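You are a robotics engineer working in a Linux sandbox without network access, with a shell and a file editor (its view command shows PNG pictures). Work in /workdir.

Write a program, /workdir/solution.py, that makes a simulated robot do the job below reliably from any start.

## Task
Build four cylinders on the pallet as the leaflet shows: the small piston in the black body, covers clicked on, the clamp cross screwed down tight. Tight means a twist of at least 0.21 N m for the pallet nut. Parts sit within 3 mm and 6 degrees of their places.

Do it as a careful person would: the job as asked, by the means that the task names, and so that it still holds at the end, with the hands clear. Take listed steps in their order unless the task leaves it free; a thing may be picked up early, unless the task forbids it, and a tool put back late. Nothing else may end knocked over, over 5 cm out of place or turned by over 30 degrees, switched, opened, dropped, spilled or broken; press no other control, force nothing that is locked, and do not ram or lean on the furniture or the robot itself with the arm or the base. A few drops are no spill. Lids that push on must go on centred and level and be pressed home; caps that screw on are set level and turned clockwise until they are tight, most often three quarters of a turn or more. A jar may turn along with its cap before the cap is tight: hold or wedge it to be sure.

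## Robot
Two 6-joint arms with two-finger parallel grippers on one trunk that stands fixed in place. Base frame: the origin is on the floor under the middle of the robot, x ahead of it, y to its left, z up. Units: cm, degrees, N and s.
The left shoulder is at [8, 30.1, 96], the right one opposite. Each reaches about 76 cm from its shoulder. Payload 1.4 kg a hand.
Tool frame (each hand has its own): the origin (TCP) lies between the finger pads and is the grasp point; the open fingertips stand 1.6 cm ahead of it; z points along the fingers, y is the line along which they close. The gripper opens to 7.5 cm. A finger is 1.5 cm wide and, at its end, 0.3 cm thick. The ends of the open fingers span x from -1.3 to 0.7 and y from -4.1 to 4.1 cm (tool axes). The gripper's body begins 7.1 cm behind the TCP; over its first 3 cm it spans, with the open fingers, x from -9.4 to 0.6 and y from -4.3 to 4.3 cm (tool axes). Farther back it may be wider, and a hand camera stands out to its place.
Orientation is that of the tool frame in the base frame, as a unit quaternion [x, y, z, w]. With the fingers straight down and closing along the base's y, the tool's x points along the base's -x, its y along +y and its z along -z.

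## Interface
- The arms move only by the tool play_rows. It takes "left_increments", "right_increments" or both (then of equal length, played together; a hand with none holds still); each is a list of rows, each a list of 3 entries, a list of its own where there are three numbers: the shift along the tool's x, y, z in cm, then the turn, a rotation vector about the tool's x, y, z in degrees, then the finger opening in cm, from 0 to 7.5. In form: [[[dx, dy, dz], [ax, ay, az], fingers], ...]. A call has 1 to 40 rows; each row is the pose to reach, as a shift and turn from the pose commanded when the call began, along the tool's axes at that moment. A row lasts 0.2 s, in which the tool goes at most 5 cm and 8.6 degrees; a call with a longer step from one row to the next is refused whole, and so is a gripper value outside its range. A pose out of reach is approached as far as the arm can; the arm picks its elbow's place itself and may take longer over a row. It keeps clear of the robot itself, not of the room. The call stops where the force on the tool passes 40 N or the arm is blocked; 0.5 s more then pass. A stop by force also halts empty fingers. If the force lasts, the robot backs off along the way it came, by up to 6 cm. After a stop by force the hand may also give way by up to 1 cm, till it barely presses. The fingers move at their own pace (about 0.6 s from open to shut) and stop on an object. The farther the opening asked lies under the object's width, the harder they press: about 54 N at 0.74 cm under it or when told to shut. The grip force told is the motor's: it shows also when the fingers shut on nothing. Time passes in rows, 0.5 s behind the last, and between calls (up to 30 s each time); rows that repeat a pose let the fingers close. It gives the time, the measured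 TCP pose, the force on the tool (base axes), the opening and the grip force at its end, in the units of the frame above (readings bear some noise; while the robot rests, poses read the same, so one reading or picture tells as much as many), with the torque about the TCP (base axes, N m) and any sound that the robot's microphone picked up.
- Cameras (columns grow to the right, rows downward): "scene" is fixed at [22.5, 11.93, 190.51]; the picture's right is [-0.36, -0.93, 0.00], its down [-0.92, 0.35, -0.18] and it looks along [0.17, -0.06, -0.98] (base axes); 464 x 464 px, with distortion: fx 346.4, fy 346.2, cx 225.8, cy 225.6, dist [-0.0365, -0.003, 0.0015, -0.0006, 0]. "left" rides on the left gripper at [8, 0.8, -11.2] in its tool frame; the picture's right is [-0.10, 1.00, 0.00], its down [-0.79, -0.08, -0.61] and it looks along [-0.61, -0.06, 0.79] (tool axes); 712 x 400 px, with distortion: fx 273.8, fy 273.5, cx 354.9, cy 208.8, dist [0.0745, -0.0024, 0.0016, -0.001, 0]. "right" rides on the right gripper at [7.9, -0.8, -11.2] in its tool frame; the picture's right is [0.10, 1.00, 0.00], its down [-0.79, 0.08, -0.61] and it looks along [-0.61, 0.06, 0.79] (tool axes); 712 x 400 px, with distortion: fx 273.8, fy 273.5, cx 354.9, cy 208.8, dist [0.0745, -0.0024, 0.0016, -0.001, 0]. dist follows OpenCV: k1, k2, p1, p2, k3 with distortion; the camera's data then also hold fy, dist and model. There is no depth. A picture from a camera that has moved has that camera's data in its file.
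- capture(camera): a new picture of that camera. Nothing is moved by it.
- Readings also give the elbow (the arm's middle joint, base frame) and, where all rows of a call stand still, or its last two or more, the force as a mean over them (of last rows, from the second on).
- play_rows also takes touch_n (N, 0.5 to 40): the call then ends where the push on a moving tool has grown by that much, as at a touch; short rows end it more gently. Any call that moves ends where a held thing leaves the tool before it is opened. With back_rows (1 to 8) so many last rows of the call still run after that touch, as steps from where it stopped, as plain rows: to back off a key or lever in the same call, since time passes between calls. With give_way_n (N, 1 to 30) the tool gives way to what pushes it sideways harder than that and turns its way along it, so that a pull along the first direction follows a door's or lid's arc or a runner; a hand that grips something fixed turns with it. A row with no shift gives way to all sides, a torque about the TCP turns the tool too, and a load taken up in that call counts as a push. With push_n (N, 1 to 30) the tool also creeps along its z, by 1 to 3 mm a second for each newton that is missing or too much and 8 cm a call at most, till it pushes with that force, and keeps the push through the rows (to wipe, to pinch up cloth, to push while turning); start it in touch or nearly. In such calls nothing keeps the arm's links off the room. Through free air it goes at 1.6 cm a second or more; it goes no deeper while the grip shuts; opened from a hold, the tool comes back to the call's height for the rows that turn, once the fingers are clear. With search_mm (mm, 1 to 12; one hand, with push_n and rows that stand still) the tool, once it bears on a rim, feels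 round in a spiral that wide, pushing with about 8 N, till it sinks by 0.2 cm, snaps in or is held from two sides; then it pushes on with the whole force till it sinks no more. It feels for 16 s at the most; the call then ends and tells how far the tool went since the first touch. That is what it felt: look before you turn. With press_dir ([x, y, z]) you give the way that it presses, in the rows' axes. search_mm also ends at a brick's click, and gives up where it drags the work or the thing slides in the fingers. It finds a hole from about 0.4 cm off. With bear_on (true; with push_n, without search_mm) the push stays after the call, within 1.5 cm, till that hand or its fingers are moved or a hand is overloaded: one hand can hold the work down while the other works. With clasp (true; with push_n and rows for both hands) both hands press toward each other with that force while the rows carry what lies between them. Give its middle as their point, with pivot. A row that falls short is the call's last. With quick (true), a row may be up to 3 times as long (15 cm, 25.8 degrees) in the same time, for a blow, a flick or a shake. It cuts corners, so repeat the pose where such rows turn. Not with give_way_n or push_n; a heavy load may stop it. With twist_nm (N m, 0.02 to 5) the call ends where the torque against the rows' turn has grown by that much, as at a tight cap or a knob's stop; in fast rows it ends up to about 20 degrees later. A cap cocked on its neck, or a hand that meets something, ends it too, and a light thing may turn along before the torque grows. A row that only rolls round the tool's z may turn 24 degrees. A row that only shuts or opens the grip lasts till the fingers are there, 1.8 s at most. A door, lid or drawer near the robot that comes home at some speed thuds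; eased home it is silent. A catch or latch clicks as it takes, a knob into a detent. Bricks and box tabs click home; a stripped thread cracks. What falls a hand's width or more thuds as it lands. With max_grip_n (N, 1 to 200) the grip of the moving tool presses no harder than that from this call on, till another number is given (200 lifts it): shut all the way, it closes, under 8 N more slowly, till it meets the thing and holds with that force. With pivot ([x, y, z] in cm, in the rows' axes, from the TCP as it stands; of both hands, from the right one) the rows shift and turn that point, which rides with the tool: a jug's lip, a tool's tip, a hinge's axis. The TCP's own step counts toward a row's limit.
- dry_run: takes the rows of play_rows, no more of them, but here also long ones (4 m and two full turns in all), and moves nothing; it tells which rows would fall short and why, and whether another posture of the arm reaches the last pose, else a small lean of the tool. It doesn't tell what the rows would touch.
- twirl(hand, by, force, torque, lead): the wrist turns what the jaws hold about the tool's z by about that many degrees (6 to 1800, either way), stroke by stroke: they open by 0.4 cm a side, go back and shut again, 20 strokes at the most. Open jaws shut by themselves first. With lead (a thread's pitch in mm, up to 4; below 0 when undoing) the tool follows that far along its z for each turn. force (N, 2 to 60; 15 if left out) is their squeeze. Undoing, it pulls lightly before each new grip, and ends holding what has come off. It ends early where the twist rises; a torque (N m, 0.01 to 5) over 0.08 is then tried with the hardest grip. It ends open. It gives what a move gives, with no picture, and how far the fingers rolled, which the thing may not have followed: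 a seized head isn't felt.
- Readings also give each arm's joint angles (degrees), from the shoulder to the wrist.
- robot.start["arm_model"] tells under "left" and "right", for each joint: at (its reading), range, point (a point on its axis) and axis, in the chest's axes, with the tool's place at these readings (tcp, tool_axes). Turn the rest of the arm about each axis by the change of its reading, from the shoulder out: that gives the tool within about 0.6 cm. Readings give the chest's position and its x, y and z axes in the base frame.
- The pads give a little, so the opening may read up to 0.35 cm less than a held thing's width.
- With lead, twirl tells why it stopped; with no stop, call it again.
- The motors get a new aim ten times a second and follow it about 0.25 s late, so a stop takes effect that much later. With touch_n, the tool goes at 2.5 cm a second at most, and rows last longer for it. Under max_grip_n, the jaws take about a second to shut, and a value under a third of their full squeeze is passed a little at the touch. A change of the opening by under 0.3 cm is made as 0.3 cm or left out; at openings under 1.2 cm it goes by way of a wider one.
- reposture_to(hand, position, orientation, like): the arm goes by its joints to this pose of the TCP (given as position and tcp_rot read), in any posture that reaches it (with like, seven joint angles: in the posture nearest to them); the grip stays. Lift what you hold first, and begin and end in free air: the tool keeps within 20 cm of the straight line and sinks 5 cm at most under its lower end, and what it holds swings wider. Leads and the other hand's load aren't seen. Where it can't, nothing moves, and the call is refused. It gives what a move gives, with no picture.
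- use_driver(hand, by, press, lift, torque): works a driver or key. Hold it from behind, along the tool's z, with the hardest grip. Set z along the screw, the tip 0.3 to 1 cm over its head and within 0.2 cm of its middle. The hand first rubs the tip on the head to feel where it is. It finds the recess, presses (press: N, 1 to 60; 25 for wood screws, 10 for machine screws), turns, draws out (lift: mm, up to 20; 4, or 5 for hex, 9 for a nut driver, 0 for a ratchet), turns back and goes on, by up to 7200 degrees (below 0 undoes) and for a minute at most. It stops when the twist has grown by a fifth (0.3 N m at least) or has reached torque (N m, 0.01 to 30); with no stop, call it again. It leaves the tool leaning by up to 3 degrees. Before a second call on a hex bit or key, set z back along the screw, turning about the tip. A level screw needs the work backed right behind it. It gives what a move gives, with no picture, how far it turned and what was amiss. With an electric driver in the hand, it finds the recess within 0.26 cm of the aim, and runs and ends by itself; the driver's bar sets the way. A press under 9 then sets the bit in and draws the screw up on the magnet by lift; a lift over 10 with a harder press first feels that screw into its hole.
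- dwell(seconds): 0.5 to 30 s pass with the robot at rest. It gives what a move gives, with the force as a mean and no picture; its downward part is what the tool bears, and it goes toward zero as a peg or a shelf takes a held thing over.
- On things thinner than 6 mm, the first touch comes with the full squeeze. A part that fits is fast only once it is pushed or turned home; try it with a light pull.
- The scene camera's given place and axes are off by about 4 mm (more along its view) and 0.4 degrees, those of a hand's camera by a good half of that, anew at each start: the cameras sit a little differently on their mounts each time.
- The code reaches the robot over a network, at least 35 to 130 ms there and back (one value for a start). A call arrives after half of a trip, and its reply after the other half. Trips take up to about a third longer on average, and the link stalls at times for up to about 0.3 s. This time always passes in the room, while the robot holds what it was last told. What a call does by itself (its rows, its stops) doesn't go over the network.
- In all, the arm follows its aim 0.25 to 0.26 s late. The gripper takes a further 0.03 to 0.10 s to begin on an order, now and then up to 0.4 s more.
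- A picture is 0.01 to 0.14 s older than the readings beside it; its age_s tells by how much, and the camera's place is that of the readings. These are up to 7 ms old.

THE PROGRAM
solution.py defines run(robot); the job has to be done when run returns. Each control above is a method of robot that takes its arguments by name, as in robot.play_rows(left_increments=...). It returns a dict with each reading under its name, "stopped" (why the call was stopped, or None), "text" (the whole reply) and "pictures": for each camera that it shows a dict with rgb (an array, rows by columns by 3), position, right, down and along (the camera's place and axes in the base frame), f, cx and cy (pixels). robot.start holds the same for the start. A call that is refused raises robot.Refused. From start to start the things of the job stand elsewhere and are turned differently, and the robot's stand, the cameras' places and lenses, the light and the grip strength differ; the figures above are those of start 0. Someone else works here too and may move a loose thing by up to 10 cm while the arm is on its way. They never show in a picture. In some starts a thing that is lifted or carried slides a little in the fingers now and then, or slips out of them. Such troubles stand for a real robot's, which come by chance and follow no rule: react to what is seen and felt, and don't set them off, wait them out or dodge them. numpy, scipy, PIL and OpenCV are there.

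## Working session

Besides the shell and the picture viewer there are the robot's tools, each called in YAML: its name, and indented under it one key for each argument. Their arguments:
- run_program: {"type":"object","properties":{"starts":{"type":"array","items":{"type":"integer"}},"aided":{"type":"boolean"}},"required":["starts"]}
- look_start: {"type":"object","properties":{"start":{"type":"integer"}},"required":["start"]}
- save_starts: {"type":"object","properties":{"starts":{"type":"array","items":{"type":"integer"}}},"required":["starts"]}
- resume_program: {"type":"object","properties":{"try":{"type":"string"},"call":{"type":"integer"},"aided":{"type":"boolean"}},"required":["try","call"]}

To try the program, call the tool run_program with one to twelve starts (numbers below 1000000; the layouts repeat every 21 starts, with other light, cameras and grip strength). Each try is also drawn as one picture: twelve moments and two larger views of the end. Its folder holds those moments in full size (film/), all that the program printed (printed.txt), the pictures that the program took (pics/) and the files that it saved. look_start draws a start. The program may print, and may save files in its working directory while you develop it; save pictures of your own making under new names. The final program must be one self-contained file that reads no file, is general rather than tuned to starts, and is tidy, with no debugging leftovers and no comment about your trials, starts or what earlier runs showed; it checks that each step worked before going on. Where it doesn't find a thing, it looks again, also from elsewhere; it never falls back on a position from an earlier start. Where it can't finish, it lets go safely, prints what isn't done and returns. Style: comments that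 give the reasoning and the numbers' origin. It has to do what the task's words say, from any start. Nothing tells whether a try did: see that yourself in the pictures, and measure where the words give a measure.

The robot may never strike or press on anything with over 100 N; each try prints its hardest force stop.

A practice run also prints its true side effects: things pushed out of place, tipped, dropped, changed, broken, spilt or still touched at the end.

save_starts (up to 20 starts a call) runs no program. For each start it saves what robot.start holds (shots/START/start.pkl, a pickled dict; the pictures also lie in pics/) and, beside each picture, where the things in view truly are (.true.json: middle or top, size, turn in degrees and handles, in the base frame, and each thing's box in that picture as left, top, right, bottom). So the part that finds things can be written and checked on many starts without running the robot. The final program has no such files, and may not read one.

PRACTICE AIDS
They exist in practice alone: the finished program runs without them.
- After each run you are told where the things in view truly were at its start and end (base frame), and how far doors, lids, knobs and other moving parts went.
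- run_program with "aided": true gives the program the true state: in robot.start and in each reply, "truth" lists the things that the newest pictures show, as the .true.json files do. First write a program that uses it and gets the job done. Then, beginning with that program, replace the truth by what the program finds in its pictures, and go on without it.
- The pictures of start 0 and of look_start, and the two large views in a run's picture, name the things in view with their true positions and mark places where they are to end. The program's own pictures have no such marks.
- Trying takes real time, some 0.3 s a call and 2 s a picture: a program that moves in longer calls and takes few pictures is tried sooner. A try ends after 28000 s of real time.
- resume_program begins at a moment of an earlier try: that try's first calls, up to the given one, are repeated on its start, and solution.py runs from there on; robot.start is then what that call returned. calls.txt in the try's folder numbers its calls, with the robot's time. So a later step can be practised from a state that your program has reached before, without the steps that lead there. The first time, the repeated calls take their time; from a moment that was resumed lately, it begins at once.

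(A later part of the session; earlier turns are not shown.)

```bash
cd /workdir && cat src/s75_plan.py src/s65_room.py src/s45_hand.py
```

```text
# ---------------------------------------------------------------- planning the grips
# Straight down, the arms reach only 49 cm, so most grips are tilted.  A part stays upright only if it is put down
# with the tilt that it was taken with.  Where no tilt suits both ends, it is put down in between and taken anew.

TILTS = np.r_[np.arange(0.0, 50, 5), np.arange(50, 69, 2)]
YAWS = np.arange(-180.0, 180, 5)
GRIP_AXES = np.array([[orient(yaw, tilt) for yaw in YAWS] for tilt in TILTS])
# To stand a fallen part up, the fingers may point back as well; beyond 50 degrees the gripper's body meets the bench.
SWINGS = np.arange(-50.0, 66, 5)
SWING_AXES = np.array([[orient(yaw, tilt) for yaw in YAWS] for tilt in SWINGS])
# One more putting down and taking up costs as much as a grip with no room to spare.
HOP_COST = 6.0
# How much wider than a part the fingers stand when they come down on it, let it go, and swing back round the nut.
TAKE_GAP, LEAVE_GAP, SWING_GAP = 1.8, 1.0, 2.2
# A part comes to rest this far over its seat before it is lined up.
HOVER = 1.9


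def tip_pose(place, axes, over=FINGER_CORNER):
    """The tool's poses, for the given axes, that have the lowest finger corner as high as place and a point over it."""
    out = np.zeros(axes.shape[:-2] + (4, 4))
    out[..., :3, :3], out[..., 3, 3] = axes, 1
    out[..., :2, 3] = place[:2] - (axes @ over)[..., :2]
    out[..., 2, 3] = place[2] - (axes @ FINGER_CORNER)[..., 2]
    return out


class Grip:
    """How a part lies between the fingers.  What is too far away for a firm grip is pinched near its top, where the
    camera clears the bench at a steeper tilt.  The straight arm (51.5 cm) may then fall short by what the fingertips
    still catch, and by the 0.4 cm to which its reach is known."""

    def __init__(self, kind, far=False):
        self.height, self.point = kind.finger_heights[far], PAD + UP * 0.35 * far
        self.stretch = 52.45 + 0.15 * kind.width if far else 50.7

    def pose(self, at, axes):
        """The tool's poses that hold a part at this pose; the axes are those for a part that stands upright."""
        return pose(at[:3, 3], leaning(at)) @ tip_pose(UP * self.height, axes, self.point)


class Pinch:
    """A grip from above on a round part that lies anyhow."""

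    def __init__(self, kind):
        self.kind, self.height = kind, np.mean(kind.finger_heights) - 0.35
        self.waist = UP * (self.height + 0.7)

    @staticmethod
    def over(place, floor, axes):
        """The tool's poses that have the pads' middle at the place, or as near as the fingertips can come to the floor."""
        out = tip_pose(place, axes, PAD)
        tips = np.minimum(axes @ FINGER_CORNER, axes @ FAR_CORNER)[..., 2]
        out[..., 2, 3] = np.maximum(place[2] - (axes @ PAD)[..., 2], floor + 0.15 - tips)
        return out

    def pose(self, at, axes):
        """The same for a part at this pose, with the axes turned so that the fingers close square to it."""
        y = unit(axes[..., 1] - (axes[..., 1] @ at[:3, 2])[..., None] * at[:3, 2])
        x = unit(np.cross(y, axes[..., 2]))
        return self.over(carry(at, self.waist), max(self.kind.lowest(at), TABLE_Z), np.stack([x, y, np.cross(x, y)], -1))


class Hop:
    """One carrying of a part: the arm, its grip, the tool's axes where it takes the part, and the part's pose at the end."""

    def __init__(self, cost, thing, arm, grip, axes, goal, last):
        self.cost, self.thing, self.arm, self.grip, self.axes, self.goal, self.last = cost, thing, arm, grip, axes, goal, last


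def cheapest(hops):
    return min((hop for hop in hops if hop and np.isfinite(hop.cost)), key=lambda hop: hop.cost, default=None)


def pose_costs(arm, poses, room, opening, rise, askew=0.0, stretch_liked=48.0, stretch_most=50.7):
    """What the poses for all tilts and yaws cost at one place, from which the hand also has to rise; infinite where
    they can't be taken.  The yaw liked best is askew from the arm's own bearing."""
    stretch, spare = arm.strain(poses)
    above = arm.strain(poses + pose(UP * rise) - np.eye(4))[0]
    can = (stretch < stretch_most) & (above < stretch_most + 0.5) & (spare > 4)
    gap = np.zeros(can.shape)
    gap[can] = room.clearance(poses[can], hand_points(opening, arm.eye.mount))
    out = poses[0, :, :3, 3].mean(0) - root_of(arm.side)
    off = wrap(YAWS - np.degrees(np.arctan2(out[1], out[0])) - askew)
    tilt = np.degrees(np.arctan2(-poses[..., 2, 0], -poses[..., 2, 2]))
    cost = (((tilt - 22) / 25) ** 2 + (off / 70) ** 2 + (np.maximum(stretch - stretch_liked, 0) / 2) ** 2
            + (np.maximum(1.5 - gap, 0) / 0.5) ** 2 + (np.maximum(14 - spare, 0) / 10) ** 2)
    return np.where(can & (gap > 0.3), cost, np.inf)


def join(take, leave):
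    """For each turn of the part (in steps of YAWS from 0): the cost of the best pair of grips, its tilt and first yaw."""
    count = len(YAWS)
    later = (np.arange(count)[:, None] + np.arange(count)) % count
    both = (take[:, None, :] + leave[:, later]).transpose(1, 0, 2).reshape(count, -1)
    return both.min(1), *np.unravel_index(both.argmin(1), take.shape)


def free_turns(kind, needed):
    """For each turn as in join: nothing where it is the needed one, and else an infinite cost."""
    return np.where(abs(wrap(YAWS + 180 - needed, kind.period)) <= 2.5, 0, np.inf) if kind.period else np.zeros(len(YAWS))


class Planner:
    def __init__(self, world, arms):
        self.world, self.arms = world, arms

    def room(self, without=(), axis=None):
        """The room between the standing things.  What stands on the given axis belongs between the fingers."""
        columns = np.concatenate([columns_of(t) for t in self.world.standing() if t not in without])
        return Room(columns if axis is None else columns[norm(columns[:, :2] - axis[:2], axis=1) > 0.4])

    def room_round(self, thing, without=()):
        """The room for the hand that takes the thing."""
        own = columns_of(thing)
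        own = own[np.resize(norm(thing.kind.columns[:, :2], axis=1) > 0.4, len(own))]
        return Room(np.concatenate([own] + [columns_of(t) for t in self.world.standing() if t is not thing and t not in without]))

    def final_room(self):
        """The room beside the finished work."""
        base = self.world.all_of(BASE)[0]
        stacks = carry(base.at, [(x, y, 6.8) for (x, y), _ in NESTS])
        return Room(np.r_[columns_of(base), columns_of(Thing(PALLET, moved(base.at, UP * BASE_TOP), None)), np.c_[stacks, [2.0] * 4]])

    def costs(self, kind, at, room, gap=TAKE_GAP, rise=4.5, askew=0, far=False):
        """For each arm, what its grips on a part at this pose cost."""
        grip = Grip(kind, far)
        poses = grip.pose(at, GRIP_AXES)
        return {arm: pose_costs(arm, poses, room, kind.width + gap, rise, askew, stretch_most=grip.stretch) for arm in self.arms}

    def least_cost(self, kind, at, room, far=False):
        return min(costs.min() for costs in self.costs(kind, at, room, far=far).values())

    def spots(self, thing, room, liked, apart=5.0, count=6):
        """A few free places on the bench near the liked one, each with the cost of the turns (as in join): infinite where
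        the thing doesn't fit."""
        world, kind = self.world, thing.kind
        # What the thing covers now is bench too.
        covered = [norm(world.cells - c[:2], axis=-1) < c[3] + 2.0 for c in columns_of(thing)]
        bare = cv2.morphologyEx((world.bare | np.any(covered, 0)).astype(np.uint8), cv2.MORPH_CLOSE, np.ones((3, 3)))
        inside = cv2.distanceTransform(np.pad(bare, 1), cv2.DIST_L2, 5)[1:-1, 1:-1]
        places = world.cells[inside > (6.5 if kind is PALLET else kind.radius + 1.5)]
        points = load_points(kind, np.eye(4)) * [1, 1, 0, 0] + [0, 0, 0.05, 0]
        yaws = yaw_of(thing.at) + YAWS + 180 if kind.period else np.zeros(1)
        places = places[np.argsort(norm(places - liked, axis=1))]
        found = []
        while len(places) and len(found) < count:
            poses = np.array([upright(*places[0], TABLE_Z, yaw) for yaw in yaws])
            cells = np.rint(np.array([carry(at, points[:, :3])[:, :2] for at in poses]) - world.cells[0, 0]).astype(int)
            cells = cells.clip(0, np.array(bare.shape) - 1)
            fits = (room.clearance(poses, points) > (1.0 if kind.period else 2.2)) & bare[cells[..., 0], cells[..., 1]].all(1)
            if fits.any():
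                found.append((pose(poses[0, :3, 3]), np.where(np.broadcast_to(fits, YAWS.shape), 0, np.inf)))
            places = places[norm(places - places[0], axis=1) > (apart if fits.any() else 1.5)]
        return found

    def hop(self, thing, takes, leaves, rest, goal, last=False, far=False):
        """The cheapest hop to the goal's place, where rest is the cost from each turn on."""
        hops, grip = [], Grip(thing.kind, far)
        for arm in self.arms:
            cost, tilt, yaw = join(takes[arm], leaves[arm])
            k = (cost + rest).argmin()
            hops.append(Hop((cost + rest)[k], thing, arm, grip, GRIP_AXES[tilt[k], yaw[k]],
                            upright(*goal[:3, 3], yaw_of(leaning(thing.at).T @ thing.at[:3, :3]) + YAWS[k] + 180), last))
        return cheapest(hops)

    def plan(self, thing, goal, rise, relay, askew):
        """The first hop of the cheapest way to bring the thing to its goal pose, or None."""
        kind, count = thing.kind, len(YAWS)
        right_turn = free_turns(kind, yaw_of(goal) - yaw_of(thing.at))
        takes = self.costs(kind, thing.at, self.room_round(thing), askew=askew)
        leaves = self.costs(kind, goal, self.room([thing], goal[:3, 3]), LEAVE_GAP, rise, askew)
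        hops = [self.hop(thing, takes, leaves, right_turn, goal, True)]
        if relay and not (hops[0] and hops[0].cost < HOP_COST + 2):
            room = self.room([thing])
            # The nearer the middle between the arms, the more grips there are; the pallet mostly needs room to turn.
            spots = self.spots(thing, room, [44.0, 30.0] if kind is PALLET else [38.0, np.clip(thing.at[1, 3], -8, 8)])
            grips = [self.costs(kind, at, room, askew=askew) for at, _ in spots]
            later = (np.arange(count)[:, None] + np.arange(count)) % count

            def onward(a, b, rest):
                """The cost from each turn at a, by one more hop to b, where rest is the cost from each turn on."""
                return HOP_COST + (np.min([join(a[arm], b[arm])[0] for arm in self.arms], 0) + rest[later]).min(1)

            rests = [fits + onward(a, leaves, right_turn) for a, (_, fits) in zip(grips, spots)]
            for _ in range(2 if kind.period else 1):
                rests = [fits + np.min([rest] + [onward(a, b, r) for b, r in zip(grips, rests)], 0)
                         for a, (_, fits), rest in zip(grips, spots, rests)]
            hops += [self.hop(thing, takes, grip, rest, at) for (at, _), grip, rest in zip(spots, grips, rests)]
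        return cheapest(hops)

    def aside(self, thing, keep_off=None):
        """A hop, by whatever grip, to a place on the bench from which the thing can be taken at any time, or None.
        With keep_off, that place is out of the way of a hand that takes this other thing."""
        kind, here, room, final = thing.kind, self.room_round(thing), self.room([thing]), self.final_room()
        root = min((root_of(arm.side)[:2] for arm in self.arms), key=lambda root: norm(thing.at[:2, 3] - root))
        out = thing.at[:2, 3] - root
        spots = [(at, fits + self.least_cost(kind, at, final)) for at, fits in self.spots(thing, room, root + unit(out) * min(norm(out), 54), 4.0, 16)
                 if norm((at - thing.at)[:2, 3]) > 3 and (not keep_off or norm((at - keep_off.at)[:2, 3]) > 20)]
        for far in (False, True):
            takes = self.costs(kind, thing.at, here, far=far)
            if any(np.isfinite(costs).any() for costs in takes.values()):
                hop = cheapest(self.hop(thing, takes, self.costs(kind, at, room, far=far), rest, at, far=far) for at, rest in spots)
                if hop:
                    return hop
        return None

    def make_way(self, thing):
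        """A hop that brings the thing nearer, or else one that takes a loose part out of the way to it."""
        hop = self.aside(thing)
        near = sorted((t for t in self.world.standing() if not t.placed and 0 < norm((t.at - thing.at)[:2, 3]) < 20),
                      key=lambda t: -norm((t.at - thing.at)[:2, 3]))
        for far in () if hop else (False, True):
            def reached(without):
                return np.isfinite(self.least_cost(thing.kind, thing.at, self.room_round(thing, without), far))

            if reached(near):
                for other in list(near):
                    near = near if not reached(set(near) - {other}) else [t for t in near if t is not other]
                return cheapest(self.aside(other, thing) for other in near)
        return hop

    def turn_over(self, thing):
        """A hop that stands a fallen round part up, by swinging the hand about the line on which its fingers close.
        Where no swing is long enough, the part is laid on its side nearer the robot, for the next one."""
        kind, grip, axis = thing.kind, Pinch(thing.kind), thing.at[:3, 2]
        here, room, opening = self.room_round(thing), self.room([thing]), kind.width + TAKE_GAP
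        poses = grip.pose(thing.at, SWING_AXES)
        # The fingers have to close across the part's axis, and not on a wider piece of it.
        shut = hand_points(kind.width + 0.3, self.arms[0].eye.mount) * [1, 1, 1, 0] + [0, 0, 0, 1]
        x, y, z, _ = np.einsum("tyij,pj->ityp", inv(thing.at) @ poses, shut)
        met = np.any([(np.hypot(x, y) < r + 0.1) & (-0.2 < z) & (z < top + 0.2) for _, _, r, top in kind.columns], (0, -1))
        square = (abs(SWING_AXES[..., 1] @ axis) < 0.045) & ~met
        # The lean that is left, for each first tilt, first yaw and last tilt.
        ahead = np.degrees(np.arctan2(np.c_[np.cos(np.radians(YAWS)), np.sin(np.radians(YAWS))] @ axis[:2], axis[2]))
        left = abs(wrap(ahead[:, None] + SWINGS[:, None, None] - SWINGS))
        on_side = pose(axes=turn([0, 95, 0]))
        endings = ((grip.waist[2], np.where(left <= kind.rights, 8 * (left / kind.rights) ** 2, np.inf)),
                   (-kind.lowest(on_side @ pose(-grip.waist)), np.where(abs(left - 95) <= 8, 5 * HOP_COST, np.inf)))
        hops = []
        for arm in self.arms:
            takes = np.where(square, pose_costs(arm, poses, here, opening, 4.5), np.inf)
            for spot, _ in self.spots(thing, room, [37.0, 22.0 * arm.side], 7.0, 4) if np.isfinite(takes).any() else ():
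                for height, rest in endings:
                    ends = Pinch.over(spot[:3, 3] + UP * height, TABLE_Z, SWING_AXES)
                    leaves = pose_costs(arm, ends, room, opening, 4.5)
                    cost = takes[..., None] + leaves.min(1) + rest
                    tilt, yaw, last = np.unravel_index(cost.argmin(), cost.shape)
                    end = ends[last, leaves[last].argmin()]
                    goal = end @ inv(poses[tilt, yaw]) @ thing.at
                    low = min(kind.lowest(goal), carry(end, [FINGER_CORNER, FAR_CORNER])[:, 2].min() - 0.1)
                    hops.append(Hop(cost.min(), thing, arm, grip, SWING_AXES[tilt, yaw], moved(goal, UP * (TABLE_Z - low)), False))
        return cheapest(hops)

    def press_posture(self, place, opening, liked):
        """The arm and the tool's axes for pressing down at a place, or None.  The soft wrist gives way and the robot stops unless
        it stands nearly over the fingertips, as it does at a tilt of 12 degrees."""
        poses = tip_pose(place, GRIP_AXES)
        costs = np.array([pose_costs(arm, poses, self.room(axis=place), opening, HOVER) + (arm is not liked) for arm in self.arms])
        costs += ((TILTS[:, None] - 12) / 8) ** 2
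        which, tilt, yaw = np.unravel_index(costs.argmin(), costs.shape)
        return (self.arms[which], GRIP_AXES[tilt, yaw]) if np.isfinite(costs.min()) else None

    def strokes(self, place):
        """The arm, the tilt and the last and first yaw of the strokes that turn the nut: up to 120 degrees long, and well
        short of the arm's full stretch, where a small turn of the hand makes the elbow swing."""
        options = []
        for arm in self.arms:
            costs = pose_costs(arm, Grip(NUT).pose(pose(place), GRIP_AXES), self.room(axis=place), NUT.width + SWING_GAP, 3.0, 0, 46.5)
            for count in (25, 21, 17, 13, 9, 5):
                worst = np.lib.stride_tricks.sliding_window_view(costs, count, axis=1).max(-1)
                row, column = np.unravel_index(worst.argmin(), worst.shape)
                options.append((worst.min() + 50 / count, arm, TILTS[row], YAWS[column], YAWS[column + count - 1]))
        cost, *best = min(options, key=lambda option: option[0])
        if not np.isfinite(cost):
            raise Hopeless("there is no room to turn the nut")
        return best


# ---------------------------------------------------------------- room for the hand

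# The robot's beam, on which both arms stand: its front face and its top, with the room that dry_run asks for.
BEAM_X, BEAM_TOP = 17.4, 86.0
# The point of the pads that a part's axis runs through; for any tilt that axis leaves the pads by their lowest corner.
PAD = np.array([0.1, 0.0, 0.7])
FINGER_CORNER, FAR_CORNER = np.array([FINGER_NEAR, 0.0, 1.4]), np.array([FINGER_LEVELS[0][1], 0.0, 1.4])


def hand_points(opening, mount):
    """Points on the hand's skin (tool frame), each with the room that it needs under it."""
    points = []
    levels = np.array(FINGER_LEVELS)[::-1]
    for z in np.r_[np.arange(1.4, -2, -0.6), np.arange(-2.6, -7.3, -0.9)]:
        far, inner, outer = [np.interp(z, levels[:, 0], levels[:, k]) for k in (1, 2, 3)]
        for x in np.linspace(FINGER_NEAR, far, int((FINGER_NEAR - far) / 1.1) + 2):
            points += [(x, side * (opening / 2 + y), z, 0.02 + 0.1 * (1.4 - z)) for side in (1, -1) for y in (inner, outer + 0.1)]
    points += [(x, y, -6.2, 0.8) for x in (0.8, -3, -6, -9.4) for y in np.linspace(-4.4, 4.4, 9)]
    points += [(x - 4.4, y, z, 1.0) for z in (-10, -14, -18) for x, y, _ in ring(5.0, 0, 10)]
    camera = mount[:3, 3]
    points += [(*(share * camera + (1 - share) * np.array([0, 0, -11.0])), 1.5) for share in np.linspace(0.1, 0.9, 6)]
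    # The camera's housing lies behind its lens; its size was felt by lowering it onto the bench.
    points += [(*spot, 0.5) for spot in carry(mount, list(itertools.product((-1.4, 0, 1.4), (-0.7, 1.2), (-2.3, -1.1, 0.2))))]
    return np.array(points)


def load_points(kind, hold):
    """The same for a part in the fingers.  It may hang askew by 4 degrees."""
    points = np.concatenate([ring(r, z, 8) + [x, y, 0] for x, y, r, top in kind.columns[::1 + len(kind.columns) // 40] for z in (0, top)])
    if kind is PALLET:
        points = np.r_[points[::7], frame_points(7.9, 6.2, 0)]
    return np.c_[carry(hold, points), 0.07 * norm(points[:, :2], axis=1)]


def columns_of(thing):
    """Upright cylinders (x, y, top, radius) that contain the thing.  A leaning column takes several."""
    x, y, radius, top = thing.kind.columns.T
    slant = np.sin(np.radians(lean_of(thing.at)))
    return np.concatenate([np.c_[carry(thing.at, np.c_[x, y, share * top]) + np.outer(radius * slant, UP), radius]
                           for share in ((1,) if lean_of(thing.at) < 3 else (1, 0.67, 0.33, 0))])


class Room:
    """For each height, the level distance from every place to the nearest thing that rises above it."""

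    CELL, CORNER, SIZE = 0.2, np.array([0.0, -75.0]), (480, 780)

    def __init__(self, columns):
        columns = np.array(columns)
        tops = np.ceil(columns[:, 2] * 5 - 0.3) / 5
        self.tops = np.r_[np.unique(tops), BEAM_TOP]
        free = np.ones(self.SIZE, np.uint8)
        free[:int(BEAM_X / self.CELL)] = 0
        self.distance = np.full((len(self.tops) + 1,) + self.SIZE, 30.0, np.float32)
        for k, top in list(enumerate(self.tops))[::-1]:
            for x, y, _, r in columns[tops == top]:
                middle = np.rint(([x, y] - self.CORNER) / self.CELL * 16).astype(int)[::-1]
                cv2.circle(free, tuple(middle.tolist()), int((r / self.CELL - 0.3) * 16), 0, -1, shift=4)
            self.distance[k] = cv2.distanceTransform(free, cv2.DIST_L2, 5) * self.CELL

    def clearance(self, poses, points, extra=0.0):
        """For each pose, the least level distance of the points to things that come within their room plus extra."""
        spots = np.einsum("...ij,pj->...pi", poses[..., :3, :3], points[:, :3]) + poses[..., None, :3, 3]
        height = spots[..., 2] - points[:, 3] - extra
        i, j = np.moveaxis(np.rint((spots[..., :2] - self.CORNER) / self.CELL).astype(int).clip(0, np.array(self.SIZE) - 1), -1, 0)
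        return (self.distance[np.searchsorted(self.tops, height), i, j] * (height > TABLE_Z)).min(-1)


# ---------------------------------------------------------------- the hand
# Tool frame.  One finger at opening 0, level by level: z, its far edge's x, its inner and its outer face's y.

FINGER_LEVELS = ((1.4, -0.45, 0.0, 0.25), (-1.5, -2.7, 0.0, 0.7), (-5.2, -6.1, 0.2, 2.3), (-7.2, -9.0, 0.2, 2.7))
FINGER_NEAR = 0.72
# Its outline as the hand's camera sees it: down the outer edge, along the tip and up the inner face's far edge.
FINGER_OUTLINE = np.array([(0.75, 2.13, -4.88), (0.75, 1.29, -2.88), (0.75, 0.68, -1.42), (0.75, 0.22, 1.14), (0.77, 0.0, 1.34),
                           (-0.3, -0.06, 1.25), (-1.82, -0.04, -0.38), (-3.33, 0.07, -2.08), (-4.78, 0.16, -3.68)])


def make_finger(side):
    """A finger's solid, 0.06 cm too large so that it masks safely."""
    shape = Shape()
    for pair in zip(FINGER_LEVELS[:-1], FINGER_LEVELS[1:]):
        shape.block(FINGER, [(x, side * y, z) for z, far, inner, outer in pair
                             for x in (FINGER_NEAR + 0.1, far) for y in (inner - 0.06, outer + 0.1)])
    return shape.block(FINGER, [(x, side * y, z) for x in (1.0, -9.0) for y in (-4.6, 2.9) for z in (-5.9, -7.6)])


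FINGERS = {side: make_finger(side) for side in (1, -1)}
PALM = Shape().block(FINGER, [(x, y, z) for x in (-9.4, 1.2) for y in (-4.6, 4.6) for z in (-13.0, -6.6)])


def hand_solids(tool, opening):
    return [(PALM, tool)] + [(FINGERS[side], tool @ pose((0, side * opening / 2, 0))) for side in (1, -1)]


def fit_mount(pictures, mount, opening):
    """Where the camera truly sits in the tool frame, from the open fingers' outline in its pictures.

    The given place is off by about 0.25 cm and 0.25 degrees.  The fingers stay put in the pictures while all else
    moves, so the brightest value of each pixel shows them dark on a light ground.
    """
    picture = pictures[0]
    light = np.max([p.light.mean(2) for p in pictures], 0)
    share = (np.arange(8)[:, None] + 0.5) / 8
    pieces = [(a + share * (b - a), np.tile(unit(b - a), (8, 1))) for a, b in zip(FINGER_OUTLINE[:-1], FINGER_OUTLINE[1:])
              if norm(b - a) > 0.5]
    own, along = [np.concatenate(column) for column in zip(*pieces)]
    side = np.repeat([1.0, -1.0], len(own))[:, None]
    own, along = [np.r_[v, v * [1, -1, 1]] for v in (own + [0, opening / 2, 0], along)]
    prior, state = np.diag(1 / np.repeat([0.25, 0.25], 3) ** 2), np.zeros(6)
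    for reach in (16, 12, 8, 5, 3, 2, 2):
        tool = inv(mount) @ step_pose(state)
        points = carry(tool, own)
        pixels = picture.project(points)
        way = picture.project(carry(tool, own + 0.01 * along)) - pixels
        outward = unit(np.c_[-way[:, 1], way[:, 0]]) * side
        steps = np.arange(-reach - 1, reach + 1.01, 0.5)
        line = picture.sample(light, pixels[:, None] + steps[:, None] * outward[:, None])
        place, strength = peaks((line[:, 2:] - line[:, :-2]).clip(0), steps[1:-1])
        j = (np.arange(len(place)), strength.argmax(1))
        weight = 4.0 * (strength[j] > 500) / (1 + (place[j] / (0.4 * reach)) ** 2)
        slopes = pixel_slopes(points, picture.pull(points, outward), tool)
        state += np.linalg.solve(slopes.T @ (slopes * weight[:, None]) + prior, slopes.T @ (weight * place[j]) - prior @ state)
    return inv(step_pose(state)) @ mount, float(np.mean((abs(place[j]) < 1) & (weight > 0)))
```

```bash
cd /workdir && cat src/s30_parts.py; cat tmp/key.sh; cat tmp/ex_drop.py tmp/ex_short.py
```

```text
# ---------------------------------------------------------------- the parts
# Sizes are measured from hand-camera pictures.  Each part's frame has its origin in the middle of its underside.

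TABLE_Z = 74.0
BASE_TOP = 1.0
DECK = 0.8
BODY_TOP = 3.18
BORE_FLOOR = 0.4
HEAD_TOP = 0.72
PLUG = 0.52
COVER_TOP = 1.39
HUB_TOP = 2.2
SHOULDER = 4.95
POST_TOP = 8.1
PINS = ((6.6, 0.0), (-6.6, 0.0))
# The pallet's x points to its large hole.  The leaflet wants each body in the ring of its own colour.
NESTS = (((3.4, 3.4), BLACK), ((3.4, -3.4), RED), ((-3.4, -3.4), SILVER), ((-3.4, 3.4), RED))
# The lowest edge of a standing part shows this far above the surface that it stands on.
FOOT = 0.03


class Kind:
    """One sort of part.

    columns: upright cylinders (x, y, radius, top) that contain it.
    grip: its width between the fingers, and the usual and the greatest height of the lowest finger corner over its underside.
    press: the opening at which both fingertips stand on it, and the height of the face that they stand on.
    period: the turn that leaves it looking the same; 0 for a round part.
    """

    def __init__(self, name, count, shape, columns, grip=(0, 0, 0), press=None, period=0):
        self.name, self.count, self.shape, self.period = name, count, shape, period
        self.columns = np.array(columns, float)
        (self.width, *self.finger_heights), self.press = grip, press
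        self.radius = (norm(self.columns[:, :2], axis=1) + self.columns[:, 2]).max()
        self.height = self.columns[:, 3].max()
        self.rims = np.concatenate([ring(r, z, 12) + at for _, profile, at in shape.lathes for r, z in profile if r]
                                   + [np.array(line) for line in shape.lines])
        self.probes, self.around, self.leans, self.rights, self.core = [], None, (), 0, []

    def shows(self, around, *probes):
        """What tells it in a picture: points of bare wood round it, and groups of points with their colour."""
        self.around, self.probes = np.array(around, float), [(colour, np.array(at, float)) for colour, at in probes]
        return self

    def falls(self, leans, rights, *core):
        """The leans at which it may come to rest after a fall, and groups of points inside it with their colour.  Let go
        at a lean of up to rights, it stands up by itself; that is some way short of where it would topple."""
        self.leans, self.rights, self.core = leans, rights, [(colour, np.array(at, float)) for colour, at in core]
        return self

    def lowest(self, at):
        return carry(at, self.rims)[:, 2].min()

    def fallen(self, at):
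        """Whether a part at this pose does anything but stand on the bench."""
        return np.radians(lean_of(at)) * self.radius > 0.3 or at[2, 3] > TABLE_Z + 0.45


def plate_columns(half_x, half_y, top):
    """A rectangle, filled with columns that stand out of it by 0.3 cm at most."""
    return [(x, y, 1.3, top) for x in np.linspace(1 - half_x, half_x - 1, int(half_x) + 2)
            for y in np.linspace(1 - half_y, half_y - 1, int(half_y) + 2)]


def frame_points(half_x, half_y, z):
    return [(x * half_x, y * half_y, z) for x in (-1, -0.5, 0, 0.5, 1) for y in (-1, -0.4, 0.4, 1) if 1 in (abs(x), abs(y))]


def near_side(radius):
    """Bench points round the foot of a round part, on the side of the camera (its +x)."""
    return ring(radius, 0, 9, -100, 100)


def make_pins():
    shape = Shape()
    for at, r in zip(PINS, (0.595, 0.395)):
        shape.lathe(STEEL, [(r, BASE_TOP), (r, 2.22), (r - 0.16, 2.51), (0, 2.51)], at)
    return shape


def make_plate(shape):
    return shape.slab(PLATE, rounded(10.0, 7.2, 0.2), FOOT, BASE_TOP)


def make_base():
    shape = make_plate(make_pins())
    for x in (-9.2, 9.2):
        for y in (-6.4, 6.4):
            shape.lathe(STEEL, [(0.38, 1.21), (0, 1.21)], (x, y))
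    columns = plate_columns(10.0, 7.2, 1.2) + [(x, y, 0.6, 2.5) for x, y in PINS]
    return Kind("base plate", 1, shape, columns, period=360).shows(
        frame_points(12.2, 9.2, 0), ("dark grey", frame_points(8.2, 5.6, 1) + frame_points(4, 3, 1)))


def make_pallet():
    shape = Shape().slab(WHITE, rounded(7.91, 6.2, 0.5), FOOT, DECK)
    for at, stuff in NESTS:
        shape.lathe(stuff, [(2.45, DECK), (2.45, 1.56), (2.18, 1.56), (2.06, 1.44), (2.06, DECK)], at)
    for at, r in zip(PINS, (0.645, 0.445)):
        shape.lathe(HOLE, [(r, DECK + 0.005), (0, DECK + 0.005)], at)
    shape.lathe(SILVER, [(0.8, DECK), (0.8, SHOULDER), (0.4, SHOULDER), (0.4, 7.8), (0.295, POST_TOP), (0, POST_TOP)])
    columns = (plate_columns(7.9, 6.2, DECK) + [(x, y, 2.45, 1.56) for (x, y), _ in NESTS]
               + [(0, 0, 0.8, SHOULDER), (0, 0, 0.4, POST_TOP)])
    white = [(x, y, DECK) for (x, y), _ in NESTS] + [(0, 4.5, DECK), (0, -4.5, DECK)]
    red = np.concatenate([ring(2.25, 1.2, 8) + (*at, 0) for at, stuff in NESTS if stuff == RED])
    kind = Kind("pallet", 1, shape, columns, (1.6, 2.2, 3.8), (2.8, DECK), 360)
    kind.shows(frame_points(9.2, 7.5, 0), ("white", white), ("not wood", frame_points(7.0, 5.3, DECK)))
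    return kind.falls((0, 9), 0, ("white", white + frame_points(7.0, 5.3, DECK)), ("near red", red))


def make_body(name, count, stuff, top, wall, anywhere):
    bore = 0.995 if stuff == BLACK else 1.295
    shape = Shape().lathe(stuff, [(0, FOOT), (1.98, FOOT), (1.98, BODY_TOP), (1.61, BODY_TOP), (1.61, 2.72),
                                  (bore + 0.19, 2.72), (bore, 2.53), (bore, BORE_FLOOR), (0, BORE_FLOOR)])
    beside = np.r_[ring(2.7, BODY_TOP, 2, 90), ring(2.7, 2.0, 2, 90)]
    kind = Kind(name, count, shape, [(0, 0, 2.0, 3.2)], (4.0, 1.1, 2.2), (3.3, BODY_TOP))
    kind.shows(near_side(2.7), (top, np.r_[ring(1.7, BODY_TOP, 10), ring(0.8, BODY_TOP, 3)]), (wall, ring(1.7, 0.8, 7, -70, 70)),
               ("not " + (top if stuff == SILVER else wall), beside))
    return kind.falls((0, 25, 90, 180), 36, (anywhere, rings(1.75, 0.25, 1.6, 2.95)))


def make_piston(name, count, head, radius, rod, colours, *probes):
    shape = Shape().lathe(head, [(0, FOOT), (radius, FOOT), (radius, HEAD_TOP), (0, HEAD_TOP)])
    shape.lathe(rod, [(0.495, HEAD_TOP), (0.495, 4.46), (0.365, 4.6), (0, 4.6)])
    columns = [(0, 0, radius, HEAD_TOP), (0, 0, 0.5, 4.6)]
    kind = Kind(name, count, shape, columns, (1.0, 3.15, 3.55), (0, 4.6)).shows(near_side(radius + 0.6), *probes)
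    return kind.falls((0, 25, 98), 15, *zip(colours, (rings(radius - 0.25, 0.3), rings(0.2, 2.0, 3.2, 4.3))))


def make_cross():
    shape = Shape().lathe(ORANGE, [(0.46, FOOT), (1.29, FOOT), (1.29, HUB_TOP), (0.46, HUB_TOP), (0.46, FOOT)])
    columns, spots, gaps = [(0, 0, 1.3, HUB_TOP)], [], []
    for (x, y), _ in NESTS:
        shape.lathe(ORANGE, [(0.735, FOOT), (1.29, FOOT), (1.29, 0.6), (0.735, 0.6), (0.735, FOOT)], (x, y))
        out, across = unit(np.array([x, y])), unit(np.array([-y, x]))
        arm = [out * a + across * b for a, b in ((1, -0.585), (3.9, -0.585), (3.9, 0.585), (1, 0.585))]
        shape.slab(ORANGE, np.array(arm), FOOT, 0.6)
        columns += [(x, y, 1.3, 0.6)] + [(*(out * a), 0.7, 0.6) for a in (1.6, 2.4, 3.2)]
        spots += [(*(out * a + across * b), 0.4) for a, b in ((2.0, 0), (3.4, 0), (4.8, 1.0), (4.8, -1.0), (5.8, 0))]
        gaps += [(*(out * 6.9), 0), (*(out + across) * 2.9, 0)]
    kind = Kind("clamp cross", 1, shape, columns, (2.6, 0.8, 1.3), (1.7, HUB_TOP), 90)
    return kind.shows(gaps, ("orange", spots)).falls((0, 12), 0, ("orange", spots))


BASE, PALLET, CROSS = make_base(), make_pallet(), make_cross()
# Under a lamp the black body's top shines as brightly as the silver one's.  Only their walls tell them apart.
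BODIES = {RED: make_body("red body", 2, RED, "red", "red", "red"),
          BLACK: make_body("black body", 1, BLACK, "colourless", "coal", "colourless"),
          SILVER: make_body("silver body", 1, SILVER, "grey", "mirror", "metal")}
LARGE_PISTON = make_piston("large piston", 3, BLACK, 1.245, STEEL, ("colourless", "metal"),
                           ("black", ring(0.9, 0.6, 9, -130, 130)), ("not black", ring(1.6, 2.6, 2, 90)))
SMALL_PISTON = make_piston("small piston", 1, BRASS, 0.94, BRASS, ("brass", "brass"),
                           ("brass", np.r_[ring(0.6, 0.5, 4, -100, 100), np.outer((1.5, 2.2, 2.9, 3.6, 4.2), UP)]),
                           ("not brass", np.r_[ring(1.1, 2.8, 2, 90), ring(1.1, 3.6, 2, 90)]))

SPRING = Kind("spring", 4, Shape().lathe(COIL, [(0, FOOT), (0.8, FOOT), (0.8, 1.48), (0, 1.48)]), [(0, 0, 0.8, 1.6)], (1.6, 0.35, 0.6))
SPRING.shows(np.r_[near_side(1.35), ring(1.35, 1.2, 2, 90), [(-1.4, 0, 1.6)]],
             ("steel", np.r_[ring(0.6, 0.35, 4, -90, 90), ring(0.6, 0.8, 4, 45), ring(0.6, 1.3, 6)]))
SPRING.falls((0, 90), 30, ("steel", rings(0.6, 0.25, 0.75, 1.25)))

COVER = Kind("cover", 4, Shape().lathe(BLUE, [(0.535, FOOT), (1.53, FOOT), (1.53, PLUG), (1.975, PLUG), (1.975, COVER_TOP),
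                                              (0.535, COVER_TOP), (0.535, FOOT)]),
             [(0, 0, 2.0, 1.4)], (4.0, 0.62, 0.62), (2.5, COVER_TOP))
COVER.shows(near_side(2.6), ("blue", np.r_[ring(1.65, 1.3, 10), ring(1.0, 1.4, 4)]))
COVER.falls((0, 22, 90, 158, 180), 72, ("blue", np.r_[rings(1.75, 0.7, 1.2), rings(1.3, 0.2)]))

NUT = Kind("nut", 1, Shape().lathe(YELLOW, [(0.43, FOOT), (0.98, FOOT), (0.98, 0.35), (0.745, 0.35), (0.745, 1.45), (1.57, 1.45),
                                            (1.57, 2.6), (0.43, 2.6), (0.43, FOOT)]), [(0, 0, 1.6, 2.6)], (3.2, 1.0, 1.6))
NUT.shows(near_side(2.1), ("yellow", np.r_[ring(1.25, 2.5, 10), ring(1.3, 1.7, 3, -60, 60)]))
NUT.falls((0, 25, 68, 90, 180), 22, ("yellow", np.r_[rings(1.35, 1.65, 2.4), rings(0.7, 0.2)]))

# Large and plain things come first, so that their pieces aren't taken for small ones.
KINDS = [BASE, PALLET, CROSS, COVER, *BODIES.values(), NUT, LARGE_PISTON, SMALL_PISTON, SPRING]
PIN_PAIR, BARE_PLATE = make_pins(), make_plate(Shape())
# Only the pallet is heavy enough to bend the arm (N).
PALLET_WEIGHT = 2.0
TABLE = Shape().block(WOOD, [(x, y, z) for x in (-200, 200) for y in (-200, 200) for z in (-3, 0)])


#!/bin/bash
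# key.sh RUN from to pattern
awk -v a=$2 -v b=$3 '{n=substr($1,2)+0} n>=a && n<=b' /workdir/runs/$1/log.txt | grep -E "${4:-HOP|TROUBLE|FAILURE|RECOVER|PRESS|wiggle|down to|taken|stands|DROP|pressed|STROKE|strokes|NOT SEEN|hangs}" | sed -E 's/ +/ /g; s/\[ /[/g; s/ \]/]/g; s/([^0-9])0\.([0-9])/\1.\2/g; s/9999+[0-9]//; s/0000+[0-9]//' | cut -c1-${5:-110}
import random as _random
_travel = Arm.travel
_RND = []; _SEEN = {}
DROP_P = globals().get('DROP_P', {})
def _t(self, goal, room, opening=None):
    load = self.eye.load
    if not _RND: _RND.append(_random.Random(str(self.robot.start['left_position']) + str(self.robot.start['pictures']['left']['f']) + globals().get('SALT', '')))
    r = _RND[0]
    if load and _SEEN.get(load.kind.name, 0) < 1 and r.random() < DROP_P.get(load.kind.name.split()[-1], 0):
        _SEEN[load.kind.name] = 1
        rows = self.route(goal, room, opening)
        if load.kind is PALLET: rows = [self.straining(at, UP * PALLET_WEIGHT) for at in rows]
        k = int(np.clip(r.uniform(0.35, 1.0) * len(rows), 2, len(rows) - 2)); tilt = 0 if load.kind.period else r.choice([0, 0, 30, 45])
        note('FORCED DROP', load.kind.name, k, len(rows), tilt)
        self.play(rows[:k])
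        rest = rows[k:k + 3]
        if tilt:
            sign = -1 if 180 - lean_of(rows[k - 1]) > 30 else 1
            at = moved(rows[k - 1], UP * 1.5); at = at @ pose(axes=turn([0, -sign * tilt, 0]))
            self.play(line(self.aim, at, 2.0)); rest = [self.aim] * 2
        self.eye.load = None
        self.play(rest, load.kind.width + 1.5); self.play([moved(self.aim, UP * (7 if load.kind is PALLET else 1.5))])
        self.eye.load = load; self.grip(0)
    return _travel(self, goal, room, opening)
Arm.travel = _t
_fill = Job.fill
def _f(self, seats):
    if seats[0].kind in (SMALL_PISTON, LARGE_PISTON): raise Trouble('SHORT RUN OK')
    return _fill(self, seats)
Job.fill = _f
_out = Job.outposts
Job.outposts = lambda self, *a: _out(self, *a)[:22]
```

```bash
cd /workdir && for s in 28 34; do echo == $s; tmp/key.sh 017_start$s 0 9999 'HOP|FORCED|DROPPED|FALLEN|THREAD|FAILURE|RECOVER|TROUBLE|stands' 150; done; echo == 31; tmp/key.sh 017_start31 0 9999 'HOP|FORCED|DROPPED|FALLEN|THREAD|FAILURE|RECOVER|TROUBLE|stands|force' 150; ls runs/017_start28 runs/017_start28/film
```

```text
== 28
[28 30] HOP pallet [56.57 42.13] left cost .6 tilt 20 yaw -25 Grip lean 0 to 0 [51.63 6.88 75.] True
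[30 42] HOP pallet [63.82 38.16] left cost 1.0 tilt 30 yaw -10 Grip lean 0 to 0 [51.63 6.88 75.] True
[38 50] FORCED DROP pallet 12 19 0
[42 56] DROPPED pallet [52.1 6.64 89.49]
[42 56] FAILURE the pallet left the fingers
[46 64] FALLEN? pallet [55.43 12.65 76.74] lean 14
[48 70] FALLEN pallet [55.21 12.74 76.94] lean 14 .9531487951267582 558.148
[48 70] HOP pallet [55.21 12.74] left cost 1.2 tilt 30 yaw -15 Grip lean 14 to 0 [51.65 6.88 75.] True
[58 81] FALLEN? pallet [58.12 11.14 74.99] lean 0
[60 88] FALLEN pallet [58.14 11.17 74.98] lean 0 .951676845601629 466.644
[60 88] HOP pallet [58.14 11.17] left cost .1 tilt 25 yaw -5 Grip lean 0 to 0 [51.65 6.89 75.] True
[86 114] stands pallet [-.04 -.03 -.03] lean .1
[86 114] HOP black body [34.58 1.94] left cost .7 tilt 25 yaw -45 Grip lean 0 to 0 [55.05 3.55 75.8] True
[94 125] FORCED DROP black body 12 14 0
[98 132] DROPPED black body [54.81 3.54 79.76]
[98 132] FAILURE the black body left the fingers
[102 136] FALLEN? black body [54.96 3.57 75.83] lean 1
[104 141] FALLEN black body [54.89 3.55 75.91] lean 1 .9169764560099134 40.34
[105 141] stands black body [-.17 0. .13] lean .4
[105 141] HOP red body [43.01 23.18] left cost .4 tilt 20 yaw -10 Grip lean 0 to 0 [55.02 10.34 75.8] True
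[127 168] stands red body [-.06 -.03 .08] lean .6
[127 168] HOP red body [31.68 29.25] left cost .6 tilt 30 yaw -30 Grip lean 0 to 0 [48.22 3.53 75.8] True
[137 179] FORCED DROP red body 12 18 30
[142 188] DROPPED red body [47.62 11.35 86.18]
[142 188] FAILURE the red body left the fingers
[144 190] FALLEN? red body [48.09 8.07 77.09] lean 91
[146 194] FALLEN red body [47.86 8.68 77.02] lean 92 .6694813027744272 41.44
[146 194] FAILURE no red body is within reach
[146 194] TROUBLE no red body is within reach
== 34
[28 30] HOP pallet [50.93 35.22] left cost 2.5 tilt 20 yaw -70 Grip lean 0 to 0 [46.05 2.62 75.] True
[39 51] FORCED DROP pallet 14 22 0
[43 58] DROPPED pallet [46.6 7.63 87.48]
[43 58] FAILURE the pallet left the fingers
[51 67] FALLEN? pallet [45.8 9.69 76.39] lean 14
[53 72] FALLEN pallet [45.79 9.72 76.38] lean 14 .9607099935287052 540.84
[53 72] HOP pallet [45.79 9.72] right cost 1.3 tilt 35 yaw 60 Grip lean 14 to 0 [46.05 2.62 75.] True
[74 98] stands pallet [.05 -.02 -.01] lean .1
[74 98] HOP black body [57.36 8.21] left cost .7 tilt 25 yaw -25 Grip lean 0 to 0 [49.61 -.66 75.8] True
[77 109] HOP black body [59.01 14.69] left cost .5 tilt 20 yaw -15 Grip lean 0 to 0 [49.62 -.66 75.8] True
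[91 122] FORCED DROP black body 7 12 0
[95 127] DROPPED black body [49.64 -.58 81.08]
[95 127] FAILURE the black body left the fingers
[101 135] FALLEN? black body [60.49 3.57 74.3] lean 2
[103 139] FALLEN black body [60.92 3.38 74.16] lean 0 .9057344854674007 63.64
[103 139] HOP black body [60.92 3.38] right cost 1.5 tilt 40 yaw 40 Grip lean 0 to 0 [49.61 -.66 75.8] True
[131 171] stands black body [-.05 -.03 .5] lean .5
[141 185] stands black body [-.06 -.1 .04] lean .5
[141 185] HOP red body [36.34 24.22] left cost .5 tilt 15 yaw -10 Grip lean 0 to 0 [49.4 6.15 75.8] True
[165 213] stands red body [-.09 -.07 .08] lean .5
[165 213] HOP red body [27.41 36.2] left cost 1.1 tilt 10 yaw 45 Grip lean 0 to 0 [42.89 -.94 75.8] True
[175 223] FORCED DROP red body 24 28 0
[179 232] DROPPED red body [42.76 -.89 79.91]
[179 232] FAILURE the red body left the fingers
[183 238] FALLEN? red body [42.86 -.93 75.84] lean 0
[185 242] FALLEN red body [42.81 -.93 75.92] lean 0 .96969696969697 39.5
[186 242] stands red body [-.1 .02 .12] lean .2
[186 242] HOP silver body [33.71 43.93] left cost .0 tilt 20 yaw 25 Grip lean 0 to 0 [42.61 5.85 75.8] True
[195 253] FORCED DROP silver body 14 18 45
[200 261] DROPPED silver body [45.77 9.77 82.32]
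[200 261] FAILURE the silver body left the fingers
[206 270] FALLEN? silver body [44.94 10.98 77.55] lean 89
[208 273] FALLEN silver body [44.63 10.8 77.25] lean 92 .6419213973799123 34.35
[208 273] HOP silver body [44.63 10.8] left cost 35.9 tilt 45 yaw 10 Pinch lean 92 to 102 [40.05 27.17 76.61] False
[218 287] FAILURE no silver body is within reach
[218 287] TROUBLE no silver body is within reach
== 31
[28 30] HOP pallet [71.62 32.94] left cost 1.2 tilt 40 yaw 15 Grip lean 0 to 0 [57.5 -3.19 75.] True
[40 54] FORCED DROP pallet 13 19 0
[44 60] DROPPED pallet [58.53 -3.72 88.62]
[44 60] FAILURE the pallet left the fingers
[46 62] FALLEN? pallet [62.21 3.97 76.95] lean 13
[48 70] FALLEN pallet [62.15 3.97 76.99] lean 13 .9519787415772994 526.84
[48 70] HOP pallet [62.15 3.97] left cost 1.8 tilt 35 yaw 10 Grip lean 13 to 0 [57.52 -3.21 75.] True
[54 77] HOP pallet [62.19 3.99] left cost 1.8 tilt 35 yaw 10 Grip lean 13 to 0 [57.52 -3.21 75.] True
[60 85] HOP pallet [62.19 4.01] left cost 1.8 tilt 35 yaw 10 Grip lean 13 to 0 [57.53 -3.21 75.] True
[66 93] HOP pallet [62.19 4.01] left cost 1.8 tilt 35 yaw 10 Grip lean 13 to 0 [57.53 -3.21 75.] True
[72 101] HOP pallet [62.19 4.01] left cost 1.8 tilt 35 yaw 10 Grip lean 13 to 0 [57.53 -3.21 75.] True
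[78 109] HOP pallet [62.18 4.01] left cost 1.8 tilt 35 yaw 10 Grip lean 13 to 0 [57.53 -3.21 75.] True
[84 117] HOP pallet [62.18 4.01] left cost 1.8 tilt 35 yaw 10 Grip lean 13 to 0 [57.53 -3.21 75.] True
[90 125] HOP pallet [62.18 4.01] left cost 1.8 tilt 35 yaw 10 Grip lean 13 to 0 [57.53 -3.21 75.] True
[96 133] HOP pallet [62.19 4.01] left cost 1.8 tilt 35 yaw 10 Grip lean 13 to 0 [57.53 -3.21 75.] True
[102 141] HOP pallet [62.18 4.01] left cost 1.8 tilt 35 yaw 10 Grip lean 13 to 0 [57.53 -3.21 75.] True
[108 149] HOP pallet [62.19 4.] left cost 1.8 tilt 35 yaw 10 Grip lean 13 to 0 [57.53 -3.21 75.] True
[112 155] HOP pallet [62.19 3.99] left cost 1.8 tilt 35 yaw 10 Grip lean 13 to 0 [57.53 -3.22 75.] True
[118 163] HOP pallet [62.18 4.] left cost 1.8 tilt 35 yaw 10 Grip lean 13 to 0 [57.53 -3.22 75.] True
[124 171] HOP pallet [62.18 4.01] left cost 1.8 tilt 35 yaw 10 Grip lean 13 to 0 [57.53 -3.22 75.] True
[128 178] HOP pallet [62.18 3.99] left cost 1.8 tilt 35 yaw 10 Grip lean 13 to 0 [57.53 -3.22 75.] True
[134 186] HOP pallet [62.18 4.] left cost 1.8 tilt 35 yaw 10 Grip lean 13 to 0 [57.53 -3.22 75.] True
[138 192] HOP pallet [62.19 3.98] left cost 1.8 tilt 35 yaw 10 Grip lean 13 to 0 [57.53 -3.22 75.] True
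[142 198] HOP pallet [62.19 3.97] left cost 1.8 tilt 35 yaw 10 Grip lean 13 to 0 [57.54 -3.22 75.] True
[146 204] HOP pallet [62.19 3.97] left cost 1.8 tilt 35 yaw 10 Grip lean 13 to 0 [57.54 -3.23 75.] True
[169 228] stands pallet [-.06 -.01 -.02] lean .2
[169 228] HOP red body [62.07 18.38] left cost 2.3 tilt 45 yaw -10 Grip lean 0 to 0 [60.94 .1 75.8] True
[183 243] FORCED DROP red body 5 15 45
[187 249] l 1 rows [60.52 16.49 83.65] lag [0. 0. 0.] F [-5.8 1.9 .2] T [-.01 -.04 .04] w 5.5 ['stops so far: 1, the hardest at 40 N', 'stopped in row
[188 251] DROPPED red body [57.41 17.64 79.11]
[188 251] FAILURE the red body left the fingers
[189 251] l 1 rows [58.34 17.06 81.12] lag [0. 0. 0.] F [6. -2.2 0.] T [0. .05 .02] w .0 ['stops so far: 2, the hardest at 40 N', 'stopped in row 1 (l
[196 259] FALLEN? red body [39.72 32.88 76.09] lean 89
[198 262] FALLEN red body [39.77 32.93 76.08] lean 88 .975681650700074 67.84
[198 262] HOP red body [39.77 32.93] left cost 7.1 tilt 45 yaw 30 Pinch lean 88 to 13 [40.45 27.96 74.42] False
[205 270] HOP red body [35.41 8.6] left cost 3.2 tilt 45 yaw -5 Grip lean 0 to 0 [60.96 .12 75.8] True
[207 273] HOP red body [35.27 7.82] left cost 3.2 tilt 45 yaw -5 Grip lean 0 to 0 [60.96 .12 75.8] True
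[210 277] FAILURE the hand met something over the red body
[212 279] HOP red body [35.42 8.41] left cost 1.9 tilt 40 yaw -65 Grip lean 0 to 0 [60.96 .09 75.8] True
[239 311] stands red body [-.01 .09 .01] lean .5
[239 311] HOP black body [43.81 -2.29] right cost 2.9 tilt 45 yaw 35 Grip lean 0 to 0 [60.88 -6.71 75.8] True
[249 327] FORCED DROP black body 7 18 45
[254 335] DROPPED black body [46.16 -1.72 86.41]
[254 335] FAILURE the black body left the fingers
[258 338] FALLEN? black body [37.68 -8.63 77.45] lean 179
[260 342] FALLEN black body [37.75 -8.67 77.24] lean 180 .9785544082605244 62.94
[260 342] HOP black body [37.75 -8.67] left cost 35.3 tilt 55 yaw -50 Pinch lean 180 to 100 [43.97 26. 76.47] False
[308 410] FALLEN? black body [40.56 26.34 75.85] lean 91
[310 413] FALLEN black body [40.56 26.41 76.06] lean 90 .9974489795918368 58.8
[310 413] HOP black body [40.56 26.41] left cost 6.0 tilt 25 yaw 0 Pinch lean 90 to 10 [42.71 16.2 74.32] False
[333 440] HOP black body [42.16 16.44] right cost 2.5 tilt 45 yaw 85 Grip lean 0 to 0 [60.89 -6.66 75.8] True
[358 471] stands black body [.05 .09 .03] lean 1.4
[358 471] HOP silver body [38.04 21.09] left cost .0 tilt 25 yaw -15 Grip lean 0 to 0 [54.1 .18 75.8] True
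[371 488] FORCED DROP silver body 7 15 0
[375 493] DROPPED silver body [51.2 6.89 82.53]
[375 493] FAILURE the silver body left the fingers
[379 497] HOP silver body [46.72 13.85] left cost .1 tilt 25 yaw 10 Grip lean 0 to 0 [54.1 .18 75.8] True
[399 520] stands silver body [-.2 .07 .1] lean .7
[399 520] HOP red body [39.53 32.85] left cost 7.2 tilt 45 yaw 30 Pinch lean 89 to 14 [38.45 14.79 74.46] False
[421 546] FALLEN? red body [38.14 15.23 74.21] lean 2
[423 549] FALLEN red body [38.19 15.18 74.2] lean 1 .9909021986353299 65.94
[423 549] HOP red body [38.19 15.18] right cost .0 tilt 25 yaw 55 Grip lean 0 to 0 [54.06 -6.61 75.8] True
[449 583] stands red body [-.1 -.02 .05] lean .9
[449 583] TROUBLE SHORT RUN OK
runs/017_start28:
calls.txt
film
film.png
log.txt
look
pics
printed.txt
rec.pkl
solution.py
state

runs/017_start28/film:
00_0s.png
01_14s.png
02_42s.png
03_53s.png
04_70s.png
05_88s.png
06_99s.png
07_120s.png
08_136s.png
09_155s.png
10_183s.png
11_198s.png
```

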